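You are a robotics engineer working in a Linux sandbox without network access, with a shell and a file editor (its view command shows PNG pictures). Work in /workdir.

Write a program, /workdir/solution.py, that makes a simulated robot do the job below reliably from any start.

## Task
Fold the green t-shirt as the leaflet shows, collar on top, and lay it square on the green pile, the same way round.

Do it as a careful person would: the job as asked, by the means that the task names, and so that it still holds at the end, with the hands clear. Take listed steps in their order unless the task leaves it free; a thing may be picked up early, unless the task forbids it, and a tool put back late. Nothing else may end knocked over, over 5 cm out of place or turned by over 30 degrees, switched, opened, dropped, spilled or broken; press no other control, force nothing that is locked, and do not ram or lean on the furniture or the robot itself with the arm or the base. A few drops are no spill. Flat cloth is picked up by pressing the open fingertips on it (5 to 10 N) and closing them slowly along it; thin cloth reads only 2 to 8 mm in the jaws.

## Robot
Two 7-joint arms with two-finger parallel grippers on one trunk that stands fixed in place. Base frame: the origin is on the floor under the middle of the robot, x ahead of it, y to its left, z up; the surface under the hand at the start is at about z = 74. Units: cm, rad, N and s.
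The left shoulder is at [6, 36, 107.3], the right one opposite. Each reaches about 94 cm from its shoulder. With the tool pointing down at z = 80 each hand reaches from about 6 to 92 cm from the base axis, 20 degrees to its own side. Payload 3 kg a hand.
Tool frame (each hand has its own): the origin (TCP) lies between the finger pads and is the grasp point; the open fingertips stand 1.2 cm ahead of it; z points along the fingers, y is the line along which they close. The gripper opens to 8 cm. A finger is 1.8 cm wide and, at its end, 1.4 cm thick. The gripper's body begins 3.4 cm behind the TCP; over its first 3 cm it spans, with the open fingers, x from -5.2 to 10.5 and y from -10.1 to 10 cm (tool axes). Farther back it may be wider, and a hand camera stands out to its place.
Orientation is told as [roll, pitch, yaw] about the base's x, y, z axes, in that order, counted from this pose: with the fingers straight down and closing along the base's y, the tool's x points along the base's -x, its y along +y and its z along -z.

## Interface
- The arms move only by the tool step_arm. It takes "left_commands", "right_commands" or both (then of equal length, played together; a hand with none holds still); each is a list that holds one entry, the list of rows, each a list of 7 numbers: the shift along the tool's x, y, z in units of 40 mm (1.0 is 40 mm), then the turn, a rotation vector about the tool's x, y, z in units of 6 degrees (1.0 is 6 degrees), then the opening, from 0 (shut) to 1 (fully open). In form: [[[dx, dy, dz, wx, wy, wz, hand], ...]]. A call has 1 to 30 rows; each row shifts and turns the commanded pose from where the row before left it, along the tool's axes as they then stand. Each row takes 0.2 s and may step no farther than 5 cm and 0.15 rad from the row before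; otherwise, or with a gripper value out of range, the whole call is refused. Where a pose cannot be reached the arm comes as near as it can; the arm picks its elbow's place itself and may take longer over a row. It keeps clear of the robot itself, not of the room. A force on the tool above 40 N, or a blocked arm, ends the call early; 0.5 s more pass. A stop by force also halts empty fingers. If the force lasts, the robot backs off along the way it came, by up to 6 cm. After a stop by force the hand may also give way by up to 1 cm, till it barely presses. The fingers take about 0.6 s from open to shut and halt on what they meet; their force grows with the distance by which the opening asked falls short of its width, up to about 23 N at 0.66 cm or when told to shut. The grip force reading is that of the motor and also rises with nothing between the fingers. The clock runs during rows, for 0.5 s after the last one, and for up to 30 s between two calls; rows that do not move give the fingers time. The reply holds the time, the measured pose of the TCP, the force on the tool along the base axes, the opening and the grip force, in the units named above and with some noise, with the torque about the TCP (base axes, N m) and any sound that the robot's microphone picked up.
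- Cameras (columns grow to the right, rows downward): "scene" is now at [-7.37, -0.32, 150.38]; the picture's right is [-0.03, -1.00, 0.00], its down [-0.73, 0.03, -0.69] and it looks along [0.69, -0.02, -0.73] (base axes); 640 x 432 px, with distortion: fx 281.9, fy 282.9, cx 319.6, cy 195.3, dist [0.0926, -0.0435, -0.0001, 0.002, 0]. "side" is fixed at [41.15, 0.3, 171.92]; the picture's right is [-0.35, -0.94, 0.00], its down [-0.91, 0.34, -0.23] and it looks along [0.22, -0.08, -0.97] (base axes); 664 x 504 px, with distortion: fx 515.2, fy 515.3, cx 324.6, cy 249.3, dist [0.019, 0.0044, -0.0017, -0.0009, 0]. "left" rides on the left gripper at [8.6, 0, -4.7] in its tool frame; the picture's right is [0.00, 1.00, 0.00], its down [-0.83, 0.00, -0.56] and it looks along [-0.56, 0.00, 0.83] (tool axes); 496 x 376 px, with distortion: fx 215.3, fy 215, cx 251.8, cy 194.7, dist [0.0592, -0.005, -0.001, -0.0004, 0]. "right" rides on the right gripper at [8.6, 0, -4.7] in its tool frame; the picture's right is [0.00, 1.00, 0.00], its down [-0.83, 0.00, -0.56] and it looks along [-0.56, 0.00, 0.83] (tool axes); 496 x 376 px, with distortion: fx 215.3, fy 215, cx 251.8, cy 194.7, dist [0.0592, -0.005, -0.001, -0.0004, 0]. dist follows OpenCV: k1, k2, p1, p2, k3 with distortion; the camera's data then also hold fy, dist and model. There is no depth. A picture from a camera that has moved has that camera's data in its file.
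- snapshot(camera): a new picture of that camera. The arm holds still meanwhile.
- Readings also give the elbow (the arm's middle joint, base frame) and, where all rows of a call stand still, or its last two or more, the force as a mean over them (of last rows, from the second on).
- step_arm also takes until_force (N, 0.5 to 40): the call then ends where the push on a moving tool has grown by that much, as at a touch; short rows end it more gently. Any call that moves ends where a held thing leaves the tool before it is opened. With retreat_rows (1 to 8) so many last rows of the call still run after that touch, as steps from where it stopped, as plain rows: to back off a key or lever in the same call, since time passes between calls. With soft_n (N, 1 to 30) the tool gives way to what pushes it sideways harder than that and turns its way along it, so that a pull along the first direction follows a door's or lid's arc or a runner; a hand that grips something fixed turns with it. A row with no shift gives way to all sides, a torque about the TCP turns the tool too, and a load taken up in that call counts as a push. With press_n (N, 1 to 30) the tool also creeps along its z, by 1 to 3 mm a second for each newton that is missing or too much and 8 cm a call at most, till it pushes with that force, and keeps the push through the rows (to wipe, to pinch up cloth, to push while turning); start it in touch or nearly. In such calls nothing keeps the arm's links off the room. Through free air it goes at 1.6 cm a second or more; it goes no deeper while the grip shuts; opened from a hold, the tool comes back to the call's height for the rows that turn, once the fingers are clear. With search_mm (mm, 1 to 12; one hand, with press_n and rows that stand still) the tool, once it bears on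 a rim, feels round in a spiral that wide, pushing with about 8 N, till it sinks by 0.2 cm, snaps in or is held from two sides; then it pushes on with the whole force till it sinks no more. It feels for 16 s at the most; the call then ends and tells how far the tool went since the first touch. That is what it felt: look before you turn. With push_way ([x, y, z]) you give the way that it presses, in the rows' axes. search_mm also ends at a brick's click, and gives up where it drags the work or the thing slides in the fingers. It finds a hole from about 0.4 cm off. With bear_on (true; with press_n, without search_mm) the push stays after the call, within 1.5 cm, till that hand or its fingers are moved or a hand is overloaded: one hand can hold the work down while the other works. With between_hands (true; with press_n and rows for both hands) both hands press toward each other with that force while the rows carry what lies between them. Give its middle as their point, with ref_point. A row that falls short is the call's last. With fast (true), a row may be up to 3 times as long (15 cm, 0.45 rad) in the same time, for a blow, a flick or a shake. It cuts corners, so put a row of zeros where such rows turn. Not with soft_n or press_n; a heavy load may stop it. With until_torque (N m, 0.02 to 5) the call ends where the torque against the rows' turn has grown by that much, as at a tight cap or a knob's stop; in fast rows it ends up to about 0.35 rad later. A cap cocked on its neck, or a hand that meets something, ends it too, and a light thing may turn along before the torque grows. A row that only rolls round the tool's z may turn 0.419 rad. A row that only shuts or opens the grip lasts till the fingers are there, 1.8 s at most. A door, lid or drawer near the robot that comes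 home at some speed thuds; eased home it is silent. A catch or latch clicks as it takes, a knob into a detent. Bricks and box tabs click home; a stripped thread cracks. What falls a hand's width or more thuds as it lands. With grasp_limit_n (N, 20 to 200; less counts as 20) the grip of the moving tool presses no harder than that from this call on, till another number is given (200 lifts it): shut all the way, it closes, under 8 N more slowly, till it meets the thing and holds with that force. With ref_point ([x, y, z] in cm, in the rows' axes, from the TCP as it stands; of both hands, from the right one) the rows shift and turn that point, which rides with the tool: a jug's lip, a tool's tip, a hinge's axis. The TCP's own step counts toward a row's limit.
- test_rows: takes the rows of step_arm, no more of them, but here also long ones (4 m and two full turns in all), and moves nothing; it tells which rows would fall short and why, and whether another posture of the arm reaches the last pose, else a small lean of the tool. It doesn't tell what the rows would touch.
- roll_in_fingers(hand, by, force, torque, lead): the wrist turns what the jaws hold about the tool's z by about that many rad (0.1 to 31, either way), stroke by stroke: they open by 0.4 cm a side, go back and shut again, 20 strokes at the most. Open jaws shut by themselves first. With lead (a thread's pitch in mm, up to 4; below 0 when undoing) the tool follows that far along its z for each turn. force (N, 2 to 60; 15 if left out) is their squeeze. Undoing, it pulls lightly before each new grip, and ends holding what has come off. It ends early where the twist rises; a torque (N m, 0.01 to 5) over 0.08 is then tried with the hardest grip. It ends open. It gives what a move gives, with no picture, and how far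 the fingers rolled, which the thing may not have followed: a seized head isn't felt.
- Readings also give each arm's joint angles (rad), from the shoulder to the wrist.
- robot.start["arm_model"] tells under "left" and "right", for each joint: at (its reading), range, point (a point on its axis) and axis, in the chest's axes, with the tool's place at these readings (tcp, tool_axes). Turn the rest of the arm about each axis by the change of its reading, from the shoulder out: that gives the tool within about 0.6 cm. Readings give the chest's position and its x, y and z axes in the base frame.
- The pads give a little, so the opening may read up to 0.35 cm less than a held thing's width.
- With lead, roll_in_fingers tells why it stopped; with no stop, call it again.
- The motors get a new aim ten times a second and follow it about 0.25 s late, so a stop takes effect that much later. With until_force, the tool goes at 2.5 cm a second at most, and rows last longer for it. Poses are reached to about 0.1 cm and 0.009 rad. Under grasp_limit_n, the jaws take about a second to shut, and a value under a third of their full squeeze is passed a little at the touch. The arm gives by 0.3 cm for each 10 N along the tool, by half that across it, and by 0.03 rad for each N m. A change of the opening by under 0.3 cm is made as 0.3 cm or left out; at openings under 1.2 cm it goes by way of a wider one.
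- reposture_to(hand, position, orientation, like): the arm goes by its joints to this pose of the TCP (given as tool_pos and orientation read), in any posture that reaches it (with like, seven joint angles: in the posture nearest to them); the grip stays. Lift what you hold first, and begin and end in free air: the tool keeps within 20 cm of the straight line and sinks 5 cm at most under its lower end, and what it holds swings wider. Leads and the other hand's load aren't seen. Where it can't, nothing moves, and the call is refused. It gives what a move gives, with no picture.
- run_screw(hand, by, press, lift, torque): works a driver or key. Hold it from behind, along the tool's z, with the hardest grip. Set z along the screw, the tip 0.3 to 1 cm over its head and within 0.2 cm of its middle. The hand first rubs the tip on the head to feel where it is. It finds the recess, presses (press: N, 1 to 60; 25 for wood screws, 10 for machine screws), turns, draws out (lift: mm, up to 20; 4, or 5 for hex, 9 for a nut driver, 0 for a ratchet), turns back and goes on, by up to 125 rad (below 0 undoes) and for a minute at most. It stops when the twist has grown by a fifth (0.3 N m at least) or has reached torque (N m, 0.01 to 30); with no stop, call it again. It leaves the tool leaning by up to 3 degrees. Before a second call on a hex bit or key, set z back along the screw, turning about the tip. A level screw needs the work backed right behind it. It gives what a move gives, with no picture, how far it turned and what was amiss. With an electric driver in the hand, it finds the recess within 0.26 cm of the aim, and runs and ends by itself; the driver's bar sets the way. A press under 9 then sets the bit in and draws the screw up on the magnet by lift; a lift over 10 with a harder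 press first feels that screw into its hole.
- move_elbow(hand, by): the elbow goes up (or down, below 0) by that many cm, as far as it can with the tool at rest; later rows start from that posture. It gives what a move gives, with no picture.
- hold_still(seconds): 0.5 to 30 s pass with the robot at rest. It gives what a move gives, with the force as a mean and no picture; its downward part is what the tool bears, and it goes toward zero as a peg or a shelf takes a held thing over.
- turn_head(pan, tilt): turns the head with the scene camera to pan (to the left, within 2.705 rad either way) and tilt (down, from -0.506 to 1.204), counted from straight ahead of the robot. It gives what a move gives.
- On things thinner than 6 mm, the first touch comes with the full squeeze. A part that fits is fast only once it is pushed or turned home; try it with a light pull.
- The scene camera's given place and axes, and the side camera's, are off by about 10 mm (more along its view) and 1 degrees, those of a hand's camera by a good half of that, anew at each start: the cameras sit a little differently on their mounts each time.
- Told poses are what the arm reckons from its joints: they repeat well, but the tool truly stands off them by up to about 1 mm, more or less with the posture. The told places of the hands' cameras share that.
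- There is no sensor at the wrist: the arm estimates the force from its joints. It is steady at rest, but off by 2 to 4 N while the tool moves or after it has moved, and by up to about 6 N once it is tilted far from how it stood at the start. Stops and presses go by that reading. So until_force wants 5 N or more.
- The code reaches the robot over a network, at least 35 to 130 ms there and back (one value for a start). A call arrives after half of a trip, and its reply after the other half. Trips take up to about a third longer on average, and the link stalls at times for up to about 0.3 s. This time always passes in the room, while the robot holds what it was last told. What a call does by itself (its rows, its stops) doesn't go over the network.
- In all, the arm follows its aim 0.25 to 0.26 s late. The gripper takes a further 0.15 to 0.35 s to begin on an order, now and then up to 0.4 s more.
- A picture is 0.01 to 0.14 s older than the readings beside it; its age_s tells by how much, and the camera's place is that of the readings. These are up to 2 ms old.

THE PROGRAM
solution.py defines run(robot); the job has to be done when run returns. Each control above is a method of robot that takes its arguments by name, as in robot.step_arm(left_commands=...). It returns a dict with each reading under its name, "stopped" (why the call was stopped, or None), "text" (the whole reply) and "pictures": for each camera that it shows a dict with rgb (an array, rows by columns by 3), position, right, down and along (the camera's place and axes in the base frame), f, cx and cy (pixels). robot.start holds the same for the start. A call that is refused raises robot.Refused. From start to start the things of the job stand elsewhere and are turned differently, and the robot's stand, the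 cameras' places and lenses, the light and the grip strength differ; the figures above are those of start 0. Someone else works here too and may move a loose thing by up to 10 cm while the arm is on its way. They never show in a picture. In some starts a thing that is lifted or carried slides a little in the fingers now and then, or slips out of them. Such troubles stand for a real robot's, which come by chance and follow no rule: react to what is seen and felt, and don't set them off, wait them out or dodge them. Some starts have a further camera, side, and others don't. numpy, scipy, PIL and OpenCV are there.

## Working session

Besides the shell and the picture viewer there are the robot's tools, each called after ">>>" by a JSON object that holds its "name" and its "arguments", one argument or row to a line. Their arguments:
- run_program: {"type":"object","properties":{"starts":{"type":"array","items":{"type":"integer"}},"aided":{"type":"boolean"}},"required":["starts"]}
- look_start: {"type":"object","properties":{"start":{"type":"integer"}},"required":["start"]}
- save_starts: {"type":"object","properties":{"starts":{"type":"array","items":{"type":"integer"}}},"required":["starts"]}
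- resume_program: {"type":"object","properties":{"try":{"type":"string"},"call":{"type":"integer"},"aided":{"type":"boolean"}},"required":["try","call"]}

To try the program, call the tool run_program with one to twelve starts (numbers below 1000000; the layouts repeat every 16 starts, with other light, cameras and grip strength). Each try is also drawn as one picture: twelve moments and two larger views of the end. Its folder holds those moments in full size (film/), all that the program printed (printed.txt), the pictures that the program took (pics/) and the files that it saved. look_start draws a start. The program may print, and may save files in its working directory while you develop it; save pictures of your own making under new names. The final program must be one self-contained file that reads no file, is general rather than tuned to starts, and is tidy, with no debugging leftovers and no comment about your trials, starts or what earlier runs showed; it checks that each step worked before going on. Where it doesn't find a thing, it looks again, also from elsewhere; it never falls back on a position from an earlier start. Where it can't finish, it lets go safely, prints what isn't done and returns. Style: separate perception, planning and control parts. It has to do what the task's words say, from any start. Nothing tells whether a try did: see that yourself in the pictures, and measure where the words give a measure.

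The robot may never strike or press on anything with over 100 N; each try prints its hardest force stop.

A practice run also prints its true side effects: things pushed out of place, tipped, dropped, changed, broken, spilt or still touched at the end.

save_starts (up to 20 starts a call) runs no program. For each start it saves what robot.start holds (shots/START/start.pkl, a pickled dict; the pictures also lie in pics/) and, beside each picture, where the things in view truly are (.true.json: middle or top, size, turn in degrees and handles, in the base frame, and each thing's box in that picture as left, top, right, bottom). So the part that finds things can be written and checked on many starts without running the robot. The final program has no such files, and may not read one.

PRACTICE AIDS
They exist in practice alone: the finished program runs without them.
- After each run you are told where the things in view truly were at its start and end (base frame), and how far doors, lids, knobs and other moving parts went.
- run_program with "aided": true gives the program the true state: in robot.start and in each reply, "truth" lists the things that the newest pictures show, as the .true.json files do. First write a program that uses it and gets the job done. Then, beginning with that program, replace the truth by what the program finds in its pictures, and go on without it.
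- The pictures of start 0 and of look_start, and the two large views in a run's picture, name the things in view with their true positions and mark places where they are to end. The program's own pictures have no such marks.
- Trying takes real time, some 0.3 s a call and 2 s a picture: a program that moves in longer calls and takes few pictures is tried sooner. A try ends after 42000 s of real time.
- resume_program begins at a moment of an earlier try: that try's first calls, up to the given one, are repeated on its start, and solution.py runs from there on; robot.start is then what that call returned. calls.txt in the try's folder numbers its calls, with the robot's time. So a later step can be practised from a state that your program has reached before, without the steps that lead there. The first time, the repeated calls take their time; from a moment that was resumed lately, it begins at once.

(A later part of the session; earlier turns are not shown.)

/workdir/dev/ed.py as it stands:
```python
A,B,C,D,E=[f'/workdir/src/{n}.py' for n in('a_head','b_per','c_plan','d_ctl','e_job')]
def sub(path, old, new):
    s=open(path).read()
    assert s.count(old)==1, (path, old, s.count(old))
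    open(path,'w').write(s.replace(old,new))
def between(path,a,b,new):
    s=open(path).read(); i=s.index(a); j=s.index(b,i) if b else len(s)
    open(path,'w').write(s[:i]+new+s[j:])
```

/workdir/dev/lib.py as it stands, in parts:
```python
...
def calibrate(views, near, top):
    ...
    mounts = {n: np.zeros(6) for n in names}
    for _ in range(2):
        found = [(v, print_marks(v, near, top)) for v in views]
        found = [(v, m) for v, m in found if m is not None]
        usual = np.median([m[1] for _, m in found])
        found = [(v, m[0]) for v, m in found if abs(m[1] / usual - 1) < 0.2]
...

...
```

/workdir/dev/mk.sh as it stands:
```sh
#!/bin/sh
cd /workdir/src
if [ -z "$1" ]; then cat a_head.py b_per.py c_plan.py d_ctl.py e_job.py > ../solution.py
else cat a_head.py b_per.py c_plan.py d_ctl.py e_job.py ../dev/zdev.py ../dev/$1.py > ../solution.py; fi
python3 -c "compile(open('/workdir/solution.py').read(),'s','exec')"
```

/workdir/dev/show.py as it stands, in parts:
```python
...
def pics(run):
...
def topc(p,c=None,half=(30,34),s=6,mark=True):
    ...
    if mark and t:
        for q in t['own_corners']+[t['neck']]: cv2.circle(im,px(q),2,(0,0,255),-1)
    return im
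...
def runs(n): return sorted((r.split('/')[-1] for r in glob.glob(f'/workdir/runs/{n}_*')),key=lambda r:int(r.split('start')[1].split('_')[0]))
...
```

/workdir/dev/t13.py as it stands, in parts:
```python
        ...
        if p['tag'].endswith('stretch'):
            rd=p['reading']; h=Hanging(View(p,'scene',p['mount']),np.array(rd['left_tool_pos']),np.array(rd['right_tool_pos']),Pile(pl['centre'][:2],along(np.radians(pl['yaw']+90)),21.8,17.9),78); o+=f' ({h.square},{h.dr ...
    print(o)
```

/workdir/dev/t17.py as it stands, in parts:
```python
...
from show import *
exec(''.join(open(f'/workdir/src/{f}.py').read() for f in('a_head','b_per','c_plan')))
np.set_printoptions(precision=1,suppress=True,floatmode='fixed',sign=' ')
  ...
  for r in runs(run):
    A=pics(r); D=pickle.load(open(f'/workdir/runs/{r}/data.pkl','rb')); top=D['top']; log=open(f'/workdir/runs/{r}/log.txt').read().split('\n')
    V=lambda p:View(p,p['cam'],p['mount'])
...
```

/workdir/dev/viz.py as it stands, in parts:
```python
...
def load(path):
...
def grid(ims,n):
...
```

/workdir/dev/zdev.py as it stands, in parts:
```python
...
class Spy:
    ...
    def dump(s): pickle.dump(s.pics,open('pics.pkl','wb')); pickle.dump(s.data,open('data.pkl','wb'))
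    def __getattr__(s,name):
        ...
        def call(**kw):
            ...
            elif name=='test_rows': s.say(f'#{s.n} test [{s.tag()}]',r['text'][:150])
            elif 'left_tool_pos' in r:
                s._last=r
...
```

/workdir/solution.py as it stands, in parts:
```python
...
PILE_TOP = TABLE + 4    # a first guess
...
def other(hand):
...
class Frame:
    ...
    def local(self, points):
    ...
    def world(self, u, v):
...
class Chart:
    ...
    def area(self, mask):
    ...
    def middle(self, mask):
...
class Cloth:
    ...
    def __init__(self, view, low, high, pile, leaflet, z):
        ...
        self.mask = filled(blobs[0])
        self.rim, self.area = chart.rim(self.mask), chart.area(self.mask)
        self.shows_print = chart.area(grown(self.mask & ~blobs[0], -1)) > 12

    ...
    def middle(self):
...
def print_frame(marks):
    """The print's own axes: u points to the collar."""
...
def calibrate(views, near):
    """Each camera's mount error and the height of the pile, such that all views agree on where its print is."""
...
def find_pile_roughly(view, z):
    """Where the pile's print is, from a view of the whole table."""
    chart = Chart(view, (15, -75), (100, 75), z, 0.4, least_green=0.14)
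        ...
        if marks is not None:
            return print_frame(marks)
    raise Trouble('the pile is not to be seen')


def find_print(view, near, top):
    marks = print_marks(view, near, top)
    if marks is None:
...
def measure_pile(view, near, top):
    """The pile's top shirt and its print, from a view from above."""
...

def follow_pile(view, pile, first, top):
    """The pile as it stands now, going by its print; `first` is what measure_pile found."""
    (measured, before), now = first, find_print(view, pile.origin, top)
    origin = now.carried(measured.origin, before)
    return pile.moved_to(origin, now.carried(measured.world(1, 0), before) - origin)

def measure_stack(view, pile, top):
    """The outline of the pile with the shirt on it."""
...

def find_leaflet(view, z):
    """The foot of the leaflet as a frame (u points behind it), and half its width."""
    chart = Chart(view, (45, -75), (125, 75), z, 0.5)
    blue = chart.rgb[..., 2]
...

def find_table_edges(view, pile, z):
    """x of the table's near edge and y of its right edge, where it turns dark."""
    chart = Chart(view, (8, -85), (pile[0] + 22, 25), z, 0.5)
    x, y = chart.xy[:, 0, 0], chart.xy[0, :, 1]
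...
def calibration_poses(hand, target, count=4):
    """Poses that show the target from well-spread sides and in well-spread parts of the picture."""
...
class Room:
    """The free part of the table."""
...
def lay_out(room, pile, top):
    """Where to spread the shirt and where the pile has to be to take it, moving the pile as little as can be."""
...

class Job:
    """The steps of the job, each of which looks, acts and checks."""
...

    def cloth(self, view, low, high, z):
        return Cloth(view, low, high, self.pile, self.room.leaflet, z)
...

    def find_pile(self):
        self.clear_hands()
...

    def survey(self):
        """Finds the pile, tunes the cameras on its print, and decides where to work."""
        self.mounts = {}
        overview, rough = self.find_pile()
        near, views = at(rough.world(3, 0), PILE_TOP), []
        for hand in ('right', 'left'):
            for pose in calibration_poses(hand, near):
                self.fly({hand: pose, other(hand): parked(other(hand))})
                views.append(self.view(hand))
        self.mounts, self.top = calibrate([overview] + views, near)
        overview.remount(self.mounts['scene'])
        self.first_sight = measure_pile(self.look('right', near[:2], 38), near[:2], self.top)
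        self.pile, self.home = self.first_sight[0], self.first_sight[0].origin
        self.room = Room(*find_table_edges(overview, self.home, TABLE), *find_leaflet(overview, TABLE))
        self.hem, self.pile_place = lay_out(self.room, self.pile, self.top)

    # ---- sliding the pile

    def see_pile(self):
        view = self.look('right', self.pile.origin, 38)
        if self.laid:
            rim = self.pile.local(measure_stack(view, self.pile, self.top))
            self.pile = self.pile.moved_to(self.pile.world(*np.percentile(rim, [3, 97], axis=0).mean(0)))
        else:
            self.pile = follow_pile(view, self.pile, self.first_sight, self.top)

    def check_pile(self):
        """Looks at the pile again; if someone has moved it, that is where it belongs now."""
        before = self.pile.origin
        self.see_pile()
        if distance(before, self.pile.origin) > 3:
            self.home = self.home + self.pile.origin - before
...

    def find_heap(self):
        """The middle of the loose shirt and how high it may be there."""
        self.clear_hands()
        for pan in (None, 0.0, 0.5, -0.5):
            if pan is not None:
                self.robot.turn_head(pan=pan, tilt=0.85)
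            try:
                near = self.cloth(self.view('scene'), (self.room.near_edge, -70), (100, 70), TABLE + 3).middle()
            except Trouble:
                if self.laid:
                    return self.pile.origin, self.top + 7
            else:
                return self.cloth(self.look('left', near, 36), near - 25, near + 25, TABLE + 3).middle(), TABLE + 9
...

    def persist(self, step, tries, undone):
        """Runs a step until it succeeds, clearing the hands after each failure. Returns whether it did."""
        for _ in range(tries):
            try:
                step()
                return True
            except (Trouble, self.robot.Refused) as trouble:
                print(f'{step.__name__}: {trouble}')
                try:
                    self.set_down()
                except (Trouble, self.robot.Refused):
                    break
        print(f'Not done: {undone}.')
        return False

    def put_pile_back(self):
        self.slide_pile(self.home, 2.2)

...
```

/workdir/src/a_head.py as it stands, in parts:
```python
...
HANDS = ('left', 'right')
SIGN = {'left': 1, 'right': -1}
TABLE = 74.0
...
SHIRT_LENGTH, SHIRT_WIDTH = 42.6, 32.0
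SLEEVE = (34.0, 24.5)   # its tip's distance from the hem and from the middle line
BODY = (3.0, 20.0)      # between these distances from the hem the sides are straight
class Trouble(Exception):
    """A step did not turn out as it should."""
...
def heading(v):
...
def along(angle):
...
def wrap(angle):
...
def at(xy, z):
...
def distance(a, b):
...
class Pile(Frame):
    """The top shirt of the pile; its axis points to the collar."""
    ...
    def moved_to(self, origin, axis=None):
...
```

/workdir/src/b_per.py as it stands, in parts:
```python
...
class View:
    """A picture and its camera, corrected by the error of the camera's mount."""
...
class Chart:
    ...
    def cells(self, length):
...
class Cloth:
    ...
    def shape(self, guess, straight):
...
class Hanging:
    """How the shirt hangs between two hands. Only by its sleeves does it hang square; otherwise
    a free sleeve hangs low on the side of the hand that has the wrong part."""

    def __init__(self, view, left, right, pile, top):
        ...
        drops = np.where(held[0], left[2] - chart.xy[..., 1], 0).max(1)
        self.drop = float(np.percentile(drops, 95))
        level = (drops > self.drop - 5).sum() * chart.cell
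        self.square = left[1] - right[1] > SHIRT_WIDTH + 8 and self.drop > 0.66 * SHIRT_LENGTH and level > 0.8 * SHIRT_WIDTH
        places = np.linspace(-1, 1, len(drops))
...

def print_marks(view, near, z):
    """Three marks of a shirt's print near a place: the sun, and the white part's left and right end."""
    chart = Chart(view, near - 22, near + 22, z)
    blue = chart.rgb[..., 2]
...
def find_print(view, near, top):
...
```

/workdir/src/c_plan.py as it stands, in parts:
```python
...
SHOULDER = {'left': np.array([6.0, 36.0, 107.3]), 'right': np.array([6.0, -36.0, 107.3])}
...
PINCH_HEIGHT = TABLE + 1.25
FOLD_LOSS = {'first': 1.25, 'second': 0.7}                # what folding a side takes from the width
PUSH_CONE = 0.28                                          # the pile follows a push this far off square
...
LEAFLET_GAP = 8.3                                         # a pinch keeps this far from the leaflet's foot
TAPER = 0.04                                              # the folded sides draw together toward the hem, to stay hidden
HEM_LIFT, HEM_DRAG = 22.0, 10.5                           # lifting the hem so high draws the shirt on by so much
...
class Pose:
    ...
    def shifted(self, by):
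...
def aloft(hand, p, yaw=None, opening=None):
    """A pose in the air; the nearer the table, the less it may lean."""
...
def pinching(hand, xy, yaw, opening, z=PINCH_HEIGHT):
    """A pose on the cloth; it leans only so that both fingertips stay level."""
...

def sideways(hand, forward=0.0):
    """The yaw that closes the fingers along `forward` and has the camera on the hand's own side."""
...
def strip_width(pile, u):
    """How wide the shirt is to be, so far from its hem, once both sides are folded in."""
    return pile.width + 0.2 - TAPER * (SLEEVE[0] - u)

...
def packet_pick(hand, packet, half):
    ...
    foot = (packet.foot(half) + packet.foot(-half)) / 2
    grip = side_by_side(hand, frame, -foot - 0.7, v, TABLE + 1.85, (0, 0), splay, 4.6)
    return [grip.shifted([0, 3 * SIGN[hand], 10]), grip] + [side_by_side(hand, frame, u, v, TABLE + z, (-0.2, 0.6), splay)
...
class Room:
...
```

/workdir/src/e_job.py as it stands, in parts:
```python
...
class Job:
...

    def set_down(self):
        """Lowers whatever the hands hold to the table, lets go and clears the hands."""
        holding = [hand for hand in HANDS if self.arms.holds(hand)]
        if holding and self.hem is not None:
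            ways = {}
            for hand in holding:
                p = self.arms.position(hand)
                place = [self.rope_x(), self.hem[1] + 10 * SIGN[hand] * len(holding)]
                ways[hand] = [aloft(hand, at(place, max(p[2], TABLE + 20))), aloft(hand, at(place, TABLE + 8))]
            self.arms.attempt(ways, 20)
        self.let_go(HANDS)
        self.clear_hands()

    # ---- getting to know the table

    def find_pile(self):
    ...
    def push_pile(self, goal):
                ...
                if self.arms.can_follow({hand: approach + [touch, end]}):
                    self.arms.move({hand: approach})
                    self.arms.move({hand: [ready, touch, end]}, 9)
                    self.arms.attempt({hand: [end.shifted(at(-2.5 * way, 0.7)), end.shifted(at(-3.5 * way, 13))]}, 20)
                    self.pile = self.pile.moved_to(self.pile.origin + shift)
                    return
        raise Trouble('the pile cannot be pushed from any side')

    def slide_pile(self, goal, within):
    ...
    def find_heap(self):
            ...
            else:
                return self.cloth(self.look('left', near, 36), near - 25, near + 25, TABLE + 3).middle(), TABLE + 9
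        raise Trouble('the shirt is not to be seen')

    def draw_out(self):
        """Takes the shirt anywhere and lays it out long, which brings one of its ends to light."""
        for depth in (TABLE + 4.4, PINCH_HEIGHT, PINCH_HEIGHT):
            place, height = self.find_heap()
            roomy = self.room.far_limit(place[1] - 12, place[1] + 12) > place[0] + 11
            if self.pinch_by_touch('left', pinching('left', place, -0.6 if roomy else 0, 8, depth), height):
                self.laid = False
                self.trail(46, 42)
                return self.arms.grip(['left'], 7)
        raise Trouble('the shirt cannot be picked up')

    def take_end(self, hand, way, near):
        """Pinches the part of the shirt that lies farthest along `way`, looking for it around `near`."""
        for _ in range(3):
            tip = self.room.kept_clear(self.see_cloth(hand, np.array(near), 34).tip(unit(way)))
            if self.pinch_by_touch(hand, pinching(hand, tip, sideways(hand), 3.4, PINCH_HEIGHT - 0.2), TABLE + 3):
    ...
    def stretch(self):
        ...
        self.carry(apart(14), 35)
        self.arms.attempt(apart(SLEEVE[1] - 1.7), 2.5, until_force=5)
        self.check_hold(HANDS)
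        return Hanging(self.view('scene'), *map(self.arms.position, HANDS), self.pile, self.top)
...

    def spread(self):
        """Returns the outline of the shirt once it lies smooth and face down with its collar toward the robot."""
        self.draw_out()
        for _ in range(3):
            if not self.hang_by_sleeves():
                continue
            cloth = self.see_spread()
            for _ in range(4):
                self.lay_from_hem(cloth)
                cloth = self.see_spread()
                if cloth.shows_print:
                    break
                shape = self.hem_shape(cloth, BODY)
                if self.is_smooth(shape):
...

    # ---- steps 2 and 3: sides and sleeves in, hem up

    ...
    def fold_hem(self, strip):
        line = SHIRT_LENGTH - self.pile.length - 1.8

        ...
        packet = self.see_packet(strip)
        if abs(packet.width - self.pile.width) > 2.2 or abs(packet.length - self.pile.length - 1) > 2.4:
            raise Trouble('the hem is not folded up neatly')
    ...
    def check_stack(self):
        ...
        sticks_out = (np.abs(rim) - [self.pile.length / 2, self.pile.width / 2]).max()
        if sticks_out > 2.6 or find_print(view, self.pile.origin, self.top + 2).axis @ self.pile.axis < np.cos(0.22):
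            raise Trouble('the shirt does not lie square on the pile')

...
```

```bash
cd /workdir/dev; grep -h '40 N\|limit at' ../runs/02[0-3]*/log.txt | grep '^#' | sed -E 's/ [0-9]+s clk[0-9.]+//; s/ F\[[^]]*\]//g; s/STOP stopped in row//; s/: the force on the tool passed its limit at/ /' | cut -c1-230; python3 - <<'EOF'
import re,glob,numpy as np
# how often is the wrist nearly straight when a hand is down on the table
rows=[]
for f in glob.glob('/workdir/runs/02[1-3]*/log.txt'):
    for l in open(f):
        for h,p,q in re.findall(r'([LR])(\[\S+\]) F\S+ w\S+ q(\[\S+\])',l):
            p,q=eval(p),eval(q)
            if p[2]<77: rows.append((np.hypot(p[0]-6,p[1]-(36 if h=='L' else -36)),q[5],q[4]))
R=np.array(rows); print(len(R),[(t,int((abs(R[:,1])<=t).sum())) for t in(0.05,.1,.2,.3)])
for a in range(26,60,4): m=(R[:,0]>=a)&(R[:,0]<a+4); print(a,m.sum(),np.percentile(R[m,1],[5,50,95]) if m.any() else '')
EOF
python3 vp.py 023 34,53 'stretch' 9 0.3
```

```text
#4 [survey/feel_top]  R[51.2,-43.2,79.2] w1.97 q[-0.2,0.3,0.0,2.5,0.0,0.3,-0.0]  20 (right hand)  40 N (the readings are from after th
#4 [survey/feel_top]  R[41.1,-4.0,79.0] w1.98 q[0.7,0.4,0.0,2.5,-0.1,0.3,0.0]  21 (right hand)  40 N (the readings are from after th
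#4 [survey/feel_top]  R[34.4,-26.2,78.9] w2.05 q[0.5,0.1,-0.1,3.0,0.2,0.1,-0.1]  22 (right hand)  40 N (the readings are from after th
#4 [survey/feel_top]  R[41.6,-35.3,79.0] w1.95 q[0.1,0.2,-0.1,2.8,0.1,0.1,-0.1]  21 (right hand)  40 N (the readings are from after th
#4 [survey/feel_top]  R[47.2,-38.5,79.0] w1.96 q[0.0,0.3,-0.1,2.7,0.1,0.2,-0.1]  21 (right hand)  40 N (the readings are from after th
#69 [spread/lay_from_hem/pinch]  L[54.8,17.4,75.5] w3.2 q[-0.1,0.6,0.4,2.2,-0.5,0.4,-0.7] R[56.5,-10.5,75.5] w3.19 q[0.1,0.7,0.3,2.1,-0.5,0.4,-0.8]  4 (right hand)  40 N (the readings are from after the
#98 [set_down/clear_hands/fly]  L[39.2,7.7,96.4] w3.77 q[-1.1,0.7,1.8,2.5,-0.9,1.0,-1.7]  4 (left hand)  47 N (the readings are from after the 
#227 [spread/lay_from_hem/pinch]  L[42.3,25.8,75.5] w0.24 q[-0.0,0.4,0.2,2.7,-0.6,0.1,-0.7] R[45.8,-3.9,75.6] w0.25 q[0.4,0.6,0.3,2.3,-0.4,0.3,-0.7]  1 (left hand)  40 N (the readings are from after the 
#111 [set_down]  R[58.8,-33.5,105.3] w0.62 q[1.1,-0.2,-1.1,2.2,0.1,0.9,-1.2]  6 (right hand)  45 N (the readings are from after the
#100 [turn_over/slide_pile/push_pile]  R[46.4,-44.6,76.0] w8.01 q[-0.2,0.4,-0.0,2.6,0.1,0.1,-1.5]  7 (right hand)  40 N (the readings are from after the
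2079 [(0.05, 34), (0.1, 146), (0.2, 309), (0.3, 503)]
26 60 [0.1   0.2   0.405]
30 29 [0.  0.  0.1]
34 45 [0.   0.1  0.28]
38 74 [0.065 0.1   0.3  ]
42 103 [0.1 0.2 0.3]
46 117 [0.2 0.3 0.5]
50 190 [0.2 0.4 0.5]
54 289 [0.2 0.4 0.6]
58 362 [0.4 0.5 0.7]
```

View /tmp/a.png

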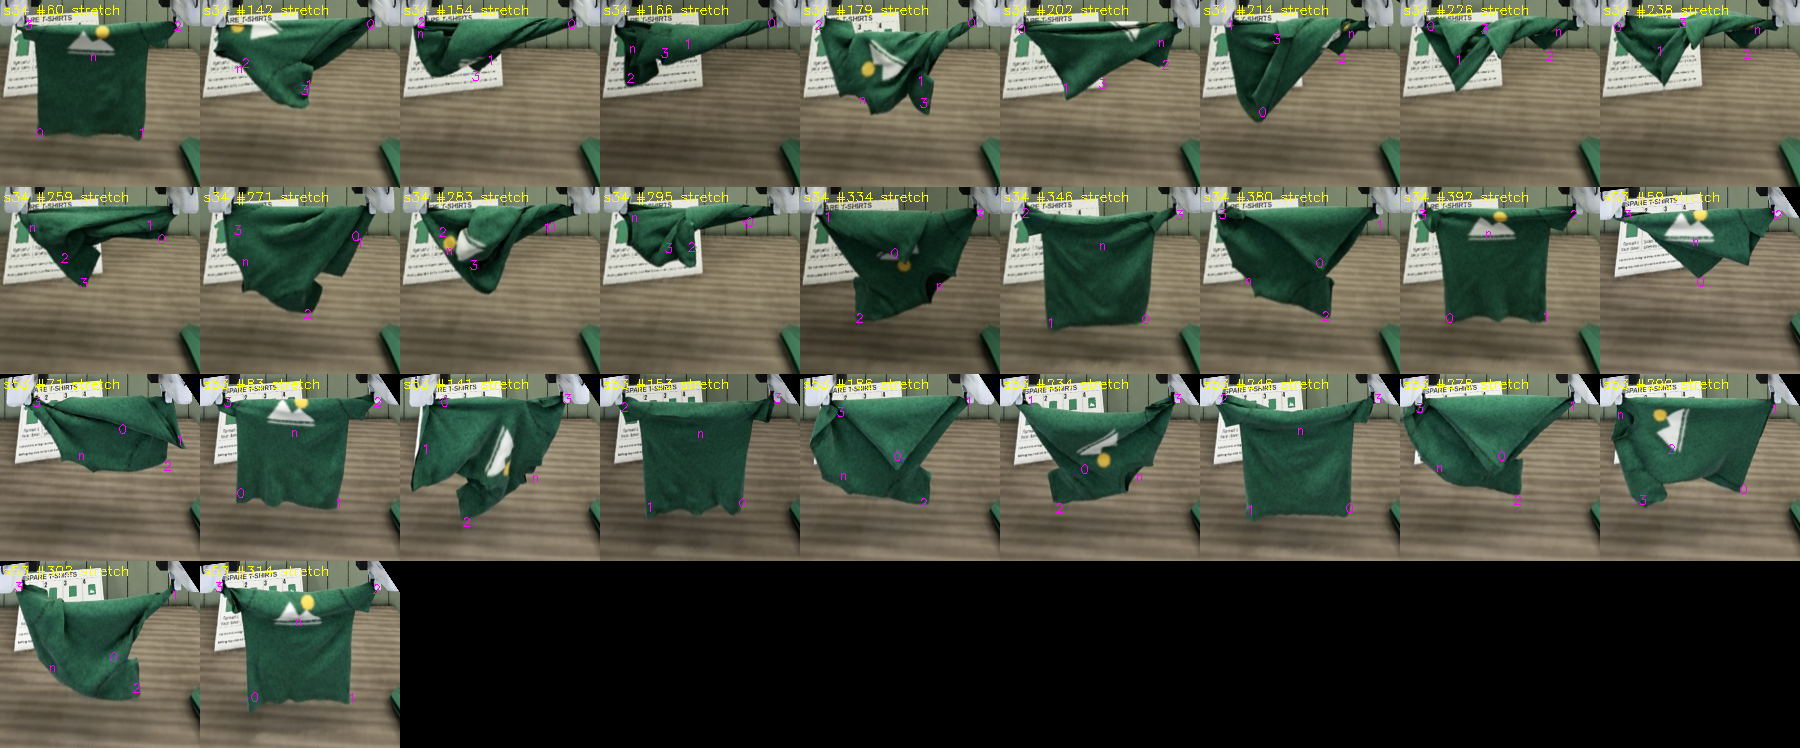

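```bash
cd /workdir/dev; cat > t18.py <<'EOF'
import sys,pickle
from show import *
src=''.join(open(f'/workdir/src/{f}.py').read() for f in('a_head','b_per','c_plan')).replace("        self.drop = float(","        self.drops=drops; self.blob=held[0]; self.chart=chart; self.all=blobs\n        self.drop = float(")
exec(src)
out=[]
for run in('020','021','022','023'):
  for r in runs(run):
    try: A=pics(r); D=pickle.load(open(f'/workdir/runs/{r}/data.pkl','rb'))
    except Exception: continue
    for p in A:
        if not p['tag'].endswith('stretch'): continue
        rd=p['reading']; Lp,Rp=np.array(rd['left_tool_pos']),np.array(rd['right_tool_pos'])
        f=[x for x in p['truth'] if x['name'].startswith('folded')]
        t=max(f,key=lambda x:x['centre'][2]) if f else None
        pile=Pile(t['centre'][:2],along(np.radians(t['yaw']+90)),21.8,17.9) if t else Pile((50,-60),(1,0),21.8,17.9)
        try: h=Hanging(View(p,p['cam'],p['mount']),Lp,Rp,pile,78.2)
        except Trouble: continue
        C=np.array(p['tee']['own_corners']); lab=''
        for q in(Lp,Rp):
            d=distance(C,q); k=np.argmin(d); lab+=('HHSS'[k] if d[k]<(5.5 if k<2 else 9) else 'o')
        kk=[int(np.argmin(distance(C,q))) for q in(Lp,Rp)]
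        if lab in('SH','HS') and sorted(kk) in([1,2],[0,3]): lab=lab.lower()
        out.append(dict(r=r,n=p['n'],lab=lab,drops=h.drops,blob=h.blob,sq=h.square,wrong=h.wrong_hand,span=Lp[1]-Rp[1],drop=h.drop,rgb=h.chart.rgb.astype(np.uint8),green=h.chart.green,yellow=h.chart.yellow))
pickle.dump(out,open('/tmp/hangs.pkl','wb'))
from collections import Counter
print(Counter((o['lab'],'T' if o['sq'] else o['wrong'][0]) for o in out))
ims=[]
for o in sorted(out,key=lambda o:o['lab']):
    if o['lab'] in('SS',) and o['sq']: continue
    im=np.ascontiguousarray(o['rgb'].transpose(1,0,2)[::-1,::-1,::-1]); im=cv2.copyMakeBorder(im,0,max(0,100-im.shape[0]),0,max(0,124-im.shape[1]),0)[:100,:124].copy()
    cv2.putText(im,f"{o['lab']} {'T' if o['sq'] else o['wrong'][0]} {o['span']:.0f}",(2,96),0,.4,(0,255,255),1); ims.append(im)
cv2.imwrite('/tmp/a.png',grid(ims,14))
EOF
python3 t18.py
```

```text
Counter({('SS', 'T'): 60, ('SH', 'r'): 23, ('SH', 'l'): 10, ('HS', 'l'): 8, ('oH', 'l'): 7, ('SS', 'r'): 4, ('Ho', 'l'): 4, ('oo', 'r'): 4, ('oS', 'l'): 3, ('oo', 'l'): 3, ('oH', 'r'): 2, ('sh', 'l'): 2, ('SS', 'l'): 2, ('So', 'r'): 2, ('HH', 'l'): 1, ('So', 'l'): 1, ('oH', 'T'): 1, ('hs', 'l'): 1, ('SH', 'T'): 1})
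```

View /tmp/a.png

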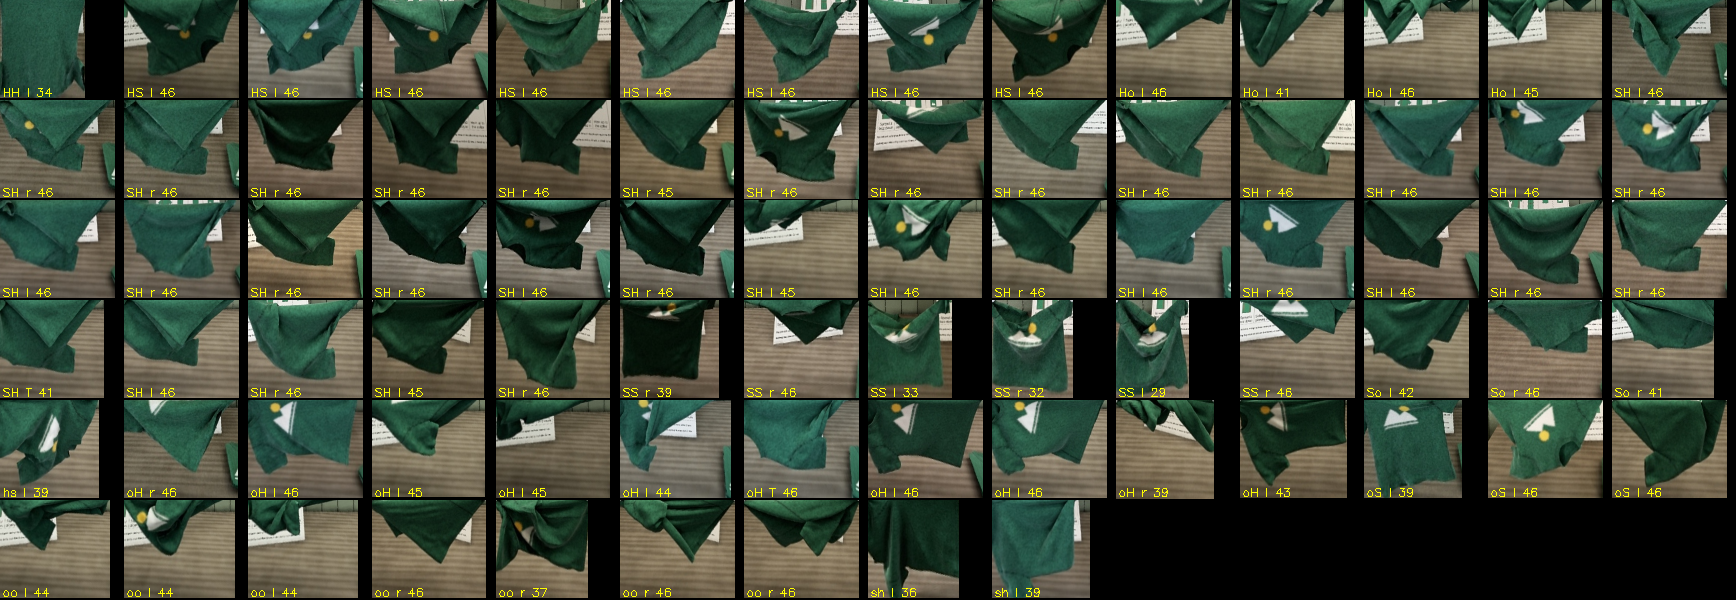

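```bash
cd /workdir/dev; cat > t19.py <<'EOF'
import pickle,numpy as np
from collections import Counter
H=pickle.load(open('/tmp/hangs.pkl','rb'))
def steep(o,k,w):
    d=o['drops']; 
    low=np.flatnonzero(d>o['drop']-k); a,b=low[0],low[-1]; P=np.pad(d,w)
    return (d[b]-P[b+2*w])-(d[a]-P[a])     # index grows leftward: >0 steeper on the left
for k in(3,4,5,6,8):
  for w in(5,8,10,13):
    f=lambda L:[steep(o,k,w) for o in H if o['lab'] in L and not(o['lab']=='SS')]
    R,Lf=np.array(f(('SH','So'))),np.array(f(('HS','oS')))
    print(k,w,'R wrong',(R>0).sum(),'of',len(R),'L wrong',(Lf<=0).sum(),'of',len(Lf),'med',np.median(R).round(1),np.median(Lf).round(1),end=' | ')
  print()
for t in(3,4,5,6):
    lv=lambda o:(o['drops']>o['drop']-t).sum()*.4
    print(t,'SS',np.sort([lv(o) for o in H if o['lab']=='SS' and o['sq']])[:6].round(1),'other',np.sort([lv(o) for o in H if o['lab']!='SS' and o['span']>38 and o['drop']>26])[-5:].round(1))
print([(o['r'],o['n'],round(o['span']),round(o['drop']),round((o['drops']>o['drop']-5).sum()*.4)) for o in H if o['lab']=='SS' and not o['sq']])
print('span SS',np.sort([o['span'] for o in H if o['lab']=='SS' and o['sq']])[:8].round(1))
EOF
python3 t19.py
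```

```text
3 5 R wrong 2 of 37 L wrong 0 of 11 med -13.6 13.6 | 3 8 R wrong 2 of 37 L wrong 0 of 11 med -14.8 15.2 | 3 10 R wrong 2 of 37 L wrong 0 of 11 med -15.2 16.4 | 3 13 R wrong 2 of 37 L wrong 0 of 11 med -15.6 15.2 | 
4 5 R wrong 2 of 37 L wrong 0 of 11 med -13.1 12.4 | 4 8 R wrong 1 of 37 L wrong 0 of 11 med -14.0 13.6 | 4 10 R wrong 1 of 37 L wrong 0 of 11 med -14.4 14.0 | 4 13 R wrong 2 of 37 L wrong 0 of 11 med -14.4 14.4 | 
5 5 R wrong 2 of 37 L wrong 0 of 11 med -11.6 10.0 | 5 8 R wrong 1 of 37 L wrong 0 of 11 med -12.0 10.8 | 5 10 R wrong 2 of 37 L wrong 0 of 11 med -12.4 11.6 | 5 13 R wrong 3 of 37 L wrong 0 of 11 med -12.4 12.4 | 
6 5 R wrong 3 of 37 L wrong 0 of 11 med -11.2 10.4 | 6 8 R wrong 2 of 37 L wrong 0 of 11 med -11.6 12.0 | 6 10 R wrong 3 of 37 L wrong 1 of 11 med -11.6 11.6 | 6 13 R wrong 5 of 37 L wrong 1 of 11 med -11.2 13.2 | 
8 5 R wrong 3 of 37 L wrong 1 of 11 med -8.4 8.0 | 8 8 R wrong 5 of 37 L wrong 1 of 11 med -9.2 8.8 | 8 10 R wrong 5 of 37 L wrong 1 of 11 med -9.2 9.6 | 8 13 R wrong 7 of 37 L wrong 1 of 11 med -8.4 11.6 | 
3 SS [23.2 24.  25.6 26.  26.4 26.4] other [22.  22.4 22.8 22.8 23.2]
4 SS [24.8 27.2 27.2 27.6 28.  28.8] other [23.6 23.6 23.6 24.  25.2]
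5 SS [27.6 27.6 27.6 28.  28.8 29.2] other [24.4 24.4 24.8 26.  26.4]
6 SS [27.6 28.  28.  28.8 29.2 29.2] other [25.2 26.  26.  27.6 28. ]
[('021_start3', 91, 39, 34, 30), ('021_start19', 57, 46, 19, 16), ('023_start47', 187, 33, 37, 30), ('023_start48', 64, 32, 39, 30), ('023_start48', 219, 29, 41, 28), ('023_start53', 59, 46, 19, 22)]
span SS [40.5 42.6 43.3 43.6 43.7 44.4 44.5 44.6]
```

```bash
cd /workdir; cp -r src src_023; cd dev; cat > /tmp/e7.py <<'EOF'
import sys; sys.path.insert(0,'/workdir/dev')
from ed import *
# hang policy
sub(B,'''a free sleeve hangs low on the side of the hand that has the wrong part."""''','''a free sleeve makes a step in its outline on the side of the hand that has the wrong part."""''')
between(B,"        self.square = left[1]","\n\ndef print_marks",'''        self.square = left[1] - right[1] > SHIRT_WIDTH + 6 and self.drop > 0.66 * SHIRT_LENGTH and level > 0.84 * SHIRT_WIDTH
        step = chart.cells(3.2)
        drops = np.pad(drops, step)
        rightmost, leftmost = np.flatnonzero(drops > max(self.drop - 4, 0))[[0, -1]]
        steeper_left = drops[leftmost] - drops[leftmost + step] > drops[rightmost] - drops[rightmost - step]
        self.wrong_hand = 'left' if steeper_left else 'right'
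''')
sub(E,"        self.arms.attempt(apart(SLEEVE[1] - 1.7), 2.5, until_force=5)\n","""        for _ in range(2):
            if not self.arms.attempt(apart(SLEEVE[1] - 1.7), 2.5, until_force=5):
                break
""")
# sizes
sub(C,"{'first': 1.25, 'second': 0.7} ","{'first': 1.05, 'second': 0.7} ")
sub(C,"TAPER = 0.04  ","TAPER = 0.045 ")
sub(C,"return pile.width + 0.2 - TAPER","return pile.width + 0.6 - TAPER")
sub(C,"-foot - 0.7, v,","-foot - 0.3, v,")
sub(E,"self.pile.length - 1.8","self.pile.length - 1.4")
sub(E,"abs(packet.length - self.pile.length - 1) > 2.4","abs(packet.length - self.pile.length - 0.8) > 2.2")
# final check
sub(E,'''        if sticks_out > 2.6 or find_print(view, self.pile.origin, self.top + 2).axis @ self.pile.axis < np.cos(0.22):
''','''        measured, print_on_pile = self.first_sight
        askew = (heading(find_print(view, self.pile.origin, self.top + 2).axis) - heading(self.pile.axis)
                 - heading(print_on_pile.axis) + heading(measured.axis))
        if sticks_out > 2.8 or abs(wrap(askew)) > 0.22:
''')
# pushes
between(E,"                    self.arms.move({hand: approach})","        raise Trouble('the pile cannot be pushed",'''                    self.arms.move({hand: approach})
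                    self.arms.attempt({hand: [ready, touch, end]}, 9)
                    end = self.arms.pose(hand)
                    self.arms.attempt({hand: [end.shifted(at(-2.5 * way, 0.7)), end.shifted(at(-3.5 * way, 13))]}, 20)
                    self.pile = self.pile.moved_to(self.pile.origin + (end.p - touch.p)[:2])
                    return
''')
# set down
between(E,"    def set_down(self):","    # ---- getting to know",'''    def set_down(self):
        """Brings what the hands hold aloft down on the free part of the table, lets go and clears the hands."""
        holding = [hand for hand in HANDS if self.arms.holds(hand)]
        if self.room and any(self.laid or self.arms.position(hand)[2] > TABLE + 15 for hand in holding):
            self.fly({hand: parked(hand) for hand in HANDS if hand not in holding})
            ways = {}
            for hand in holding:
                place = [self.rope_x(), self.hem[1] + 10 * SIGN[hand] * len(holding)]
                high = self.raised(hand, TABLE + 30)
                ways[hand] = [high, aloft(hand, at(place, high.p[2])), aloft(hand, at(place, TABLE + 8))]
            self.arms.attempt(ways, 20)
        self.let_go(HANDS)
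        self.clear_hands()

''')
sub(E,"self.cloth(self.look('left', near, 36), near - 25","self.cloth(self.look(handy(near), near, 36), near - 25")
between(E,"    def draw_out(self):","    def take_end(",'''    def draw_out(self):
        """Takes the shirt anywhere and lays it out long, which brings one of its ends to light."""
        for depth in (TABLE + 4.4, PINCH_HEIGHT, PINCH_HEIGHT, PINCH_HEIGHT):
            place, height = self.find_heap()
            hand, roomy = handy(place), self.room.far_limit(place[1] - 12, place[1] + 12) > place[0] + 11
            if self.pinch_by_touch(hand, pinching(hand, place, -0.6 * SIGN[hand] * roomy, 8, depth), height):
                self.laid = False
                if hand == 'left':
                    self.trail(46, 42)
                    return self.arms.grip(['left'], 7)
                self.carry({hand: [self.raised(hand, TABLE + 30)]}, 30)
                self.set_down()
        raise Trouble('the shirt cannot be picked up')

''')
sub(C,"def sideways(",'''def handy(xy):
    """The left hand, unless the place lies beyond its reach."""
    return 'left' if distance(xy, SHOULDER['left'][:2]) < 80 or xy[1] > 0 else 'right'


def sideways(''')
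between(E,"    def spread(self):","    # ---- steps 2 and 3",'''    def spread(self):
        """Returns the outline of the shirt once it lies smooth and face down with its collar toward the robot."""
        opened = False
        for _ in range(4):
            if not opened:
                self.draw_out()
            opened = self.hang_by_sleeves()
            shape = self.smooth_out() if opened else None
            if shape:
                return shape
        raise Trouble('the shirt does not come to lie smooth and face down')

''')
sub(E,"    def spread(self):",'''    def smooth_out(self):
        """The outline of the opened shirt once it lies smooth, or None if it lies face up or stays creased."""
        cloth = self.see_spread()
        for _ in range(4):
            self.lay_from_hem(cloth)
            cloth = self.see_spread()
            if cloth.shows_print:
                break
            shape = self.hem_shape(cloth, BODY)
            if self.is_smooth(shape):
                return shape
        return None

    def spread(self):''')
EOF
python3 /tmp/e7.py; python3 t18.py; sh mk.sh v1; grep -n "def fly" -A18 ../src/e_job.py
```

```text
Counter({('SS', 'T'): 61, ('SH', 'r'): 33, ('HS', 'l'): 8, ('oH', 'r'): 6, ('oo', 'r'): 5, ('oH', 'l'): 4, ('oS', 'l'): 3, ('SS', 'l'): 3, ('Ho', 'l'): 3, ('So', 'r'): 3, ('SS', 'r'): 2, ('oo', 'l'): 2, ('HH', 'l'): 1, ('sh', 'r'): 1, ('sh', 'l'): 1, ('SH', 'l'): 1, ('Ho', 'r'): 1, ('hs', 'l'): 1})
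21:    def fly(self, goals):
22-        """Takes empty hands to poses high over the table, by way of a better posture where one is needed."""
23-        ways = {}
24-        for hand, goal in goals.items():
25-            if distance(goal.p, self.arms.position(hand)) > 1 or self.arms.twisted(hand):
26-                clear = self.raised(hand, TABLE + 22)
27-                ways[hand] = [aloft(hand, clear.p + at(8 * unit(goal.p - clear.p)[:2], 0)), goal]
28-        if ways and any(self.arms.twisted(hand) for hand in ways):
29-            self.arms.attempt({hand: [self.raised(hand, TABLE + 20)] for hand in ways})
30-        elif not ways or not self.arms.attempt(ways, 60):
31-            return
32-        for hand in sorted(ways, key=lambda hand: -abs(goals[hand].p[1])):
33-            try:
34-                self.arms.reposture(hand, goals[hand])
35-            except self.robot.Refused:
36-                self.arms.attempt({hand: ways[hand]}, 40)
37-
38-    def clear_hands(self):
39-        self.fly({hand: parked(hand) for hand in HANDS})
```

```bash
cd /workdir/dev; cat > /tmp/e8.py <<'EOF'
import sys; sys.path.insert(0,'/workdir/dev')
from ed import *
between(E,"    def find_pile(self):","    # ---- sliding the pile",'''    def survey(self):
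        """Finds the pile, tunes the cameras on its print, and decides where to work."""
        self.mounts = {}
        overview, rough = self.search(lambda view: (view, find_pile_roughly(view, PILE_TOP)))
        near, views = at(rough, PILE_TOP), [overview]
        for hand in ('right', 'left'):
            for pose in calibration_poses(hand, near):
                self.fly({hand: pose, other(hand): parked(other(hand))})
                views.append(self.view(hand))
        self.mounts, self.top = calibrate(views, near)
        self.first_sight = measure_pile(self.look('right', rough, 38), rough, self.top)
        self.pile, self.home = self.first_sight[0], self.first_sight[0].origin
        self.room = self.search(lambda view: Room(*find_table_edges(view, self.home), *find_leaflet(view)))
        self.hem, self.pile_place = lay_out(self.room, self.pile, self.top)

''')
sub(E,"    def cloth(self, view",'''    def search(self, find):
        """Gives `find` views of the whole table, with the head turned anew for each, till it has what it seeks."""
        self.clear_hands()
        for pan in (0.0, -0.45, 0.45):
            with contextlib.suppress(Trouble):
                return find(self.view('scene'))
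            self.robot.turn_head(pan=pan, tilt=0.85)
        try:
            return find(self.view('scene'))
        finally:
            self.robot.turn_head(pan=0.0, tilt=0.85)

    def cloth(self, view''')
between(E,"    def find_heap(self):","    def draw_out(self):",'''    def find_heap(self):
        """The middle of the loose shirt and how high it may be there."""
        table = (self.room.near_edge, -70), (100, 70)
        try:
            near = self.search(lambda view: self.cloth(view, *table, TABLE + 3).middle())
        except Trouble:
            if self.laid:
                return self.pile.origin, self.top + 7
            raise
        return self.cloth(self.look(handy(near), near, 36), near - 25, near + 25, TABLE + 3).middle(), TABLE + 9

''')
between(E,"    def see_pile(self):","    def check_pile(self):",'''    def see_pile(self):
        view = self.look('right', self.pile.origin, 38)
        if self.laid:
            rim = self.pile.local(measure_stack(view, self.pile, self.top))
            self.pile = self.pile.moved_to(self.pile.world(*np.percentile(rim, [3, 97], axis=0).mean(0)))
            return
        try:
            self.pile = follow_pile(view, self.pile.origin, self.first_sight, self.top)
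        except Trouble:
            near = self.search(lambda view: find_pile_roughly(view, self.top))
            self.pile = follow_pile(self.look('right', near, 38), near, self.first_sight, self.top)

''')
sub(B,'''    """Where the pile's print is, from a view of the whole table."""''','''    """About where the middle of the pile is, from a view of the whole table."""''')
sub(B,"            return print_frame(marks)\n    raise Trouble('the pile is not to be seen')","            return print_frame(marks).world(3, 0)\n    raise Trouble('the pile is not to be seen')")
sub(B,"def follow_pile(view, pile, first, top):","def follow_pile(view, near, first, top):")
sub(B,"find_print(view, pile.origin, top)\n    origin","find_print(view, near, top)\n    origin")
sub(B,"    return pile.moved_to(origin, now.carried","    return measured.moved_to(origin, now.carried")
sub(B,"def find_leaflet(view, z):","def find_leaflet(view):")
sub(B,"(45, -75), (125, 75), z, 0.5)","(45, -75), (125, 75), TABLE, 0.5)")
sub(B,"def find_table_edges(view, pile, z):","def find_table_edges(view, pile):")
sub(B,"(pile[0] + 22, 25), z, 0.5)","(pile[0] + 22, 25), TABLE, 0.5)")
sub(B,"        self.rim, self.area = chart.rim(self.mask), chart.area(self.mask)\n","        self.rim = chart.rim(self.mask)\n")
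between(E,"    def persist(self","    def put_pile_back",'''    def persist(self, step, tries, undone):
        """Runs a step until it succeeds, clearing the hands after each failure. Returns whether it did."""
        failures = Trouble, self.robot.Refused, ValueError, IndexError, cv2.error
        for _ in range(tries):
            try:
                step()
                return True
            except failures as failure:
                print(f'{step.__name__}: {failure}')
            with contextlib.suppress(*failures):
                self.set_down()
            if self.arms.reading['clock'] > PATIENCE:
                break
        print(f'Not done: {undone}.')
        return False

''')
sub(E,"class Job:","PATIENCE = 850   # no step is begun anew after so many seconds\n\n\nclass Job:")
EOF
python3 /tmp/e8.py; sh mk.sh; awk 'length>120{print FNR": "$0}' ../solution.py; python3 - <<'EOF'
import re,ast
s=open('/workdir/solution.py').read(); t=ast.parse(s)
names=[n.name for n in ast.walk(t) if isinstance(n,(ast.FunctionDef,ast.ClassDef))]+[x.id for n in t.body if isinstance(n,ast.Assign) for x in ast.walk(n.targets[0]) if isinstance(x,ast.Name)]+[n.attr for n in ast.walk(t) if isinstance(n,ast.Attribute) and isinstance(n.ctx,ast.Store)]
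print([n for n in set(names) if len(re.findall(r'\b'+n+r'\b',s))<2])
EOF
```

```text
149:         self.yellow = (pale - blue > np.minimum(0.42 * pale, 55)) & (red > 0.85 * green) & (green > 0.68 * red) & self.seen
260:         apart = ~grown(chart.covers(pile.corners()), chart.cells(3 if wide else 1.2)) & (leaflet.local(chart.xy)[..., 0] < 6)
300:         self.square = left[1] - right[1] > SHIRT_WIDTH + 6 and self.drop > 0.66 * SHIRT_LENGTH and level > 0.84 * SHIRT_WIDTH
449: TAPER = 0.045                                             # the folded sides draw together toward the hem, to stay hidden
580:     """The way that lays the hanging shirt down toward the robot, its lower end near `hem` and all of it on the table."""
642:     return [grip.shifted([0, 3 * SIGN[hand], 10]), grip] + [side_by_side(hand, frame, u, v, TABLE + z, (-0.2, 0.6), splay)
658:     poses = [Pose(at(face - 0.9 * (1 + lean) * way, TABLE + height), middle + wrap(heading(front) - middle), lean * way, 8)
659:              for front, lean, height in (((way, 0.2, 2.1), (-way, 0.5, 1.7)) if loaded else ((way, 0, 2), (-way, 0, 2)))]
664:     """Straight pushes that take the pile toward a goal, best first: (the side's middle, its inward normal, the shift)."""
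720:         first, last = (np.insert(places + u * pile.axis + 7 * side, 2, top + z, axis=1) for u, z in (LAY_PATH[0], LAY_PATH[-1]))
750:     cost = hem_cost(room, hems) + (pile_cost(room, pile, top, places) + effort)[:, None] + 4 * overlap(pile, places, hems)
799:         spans = np.maximum(np.linalg.norm(steps[..., :3], axis=-1) / (0.2 * speed), turns / (0.36 if speed > 24 else 0.14))
819:             self.reading = self.robot.step_arm(**{hand + '_commands': [self._rows(hand, s)] for hand, s in part.items()},
['run']
```

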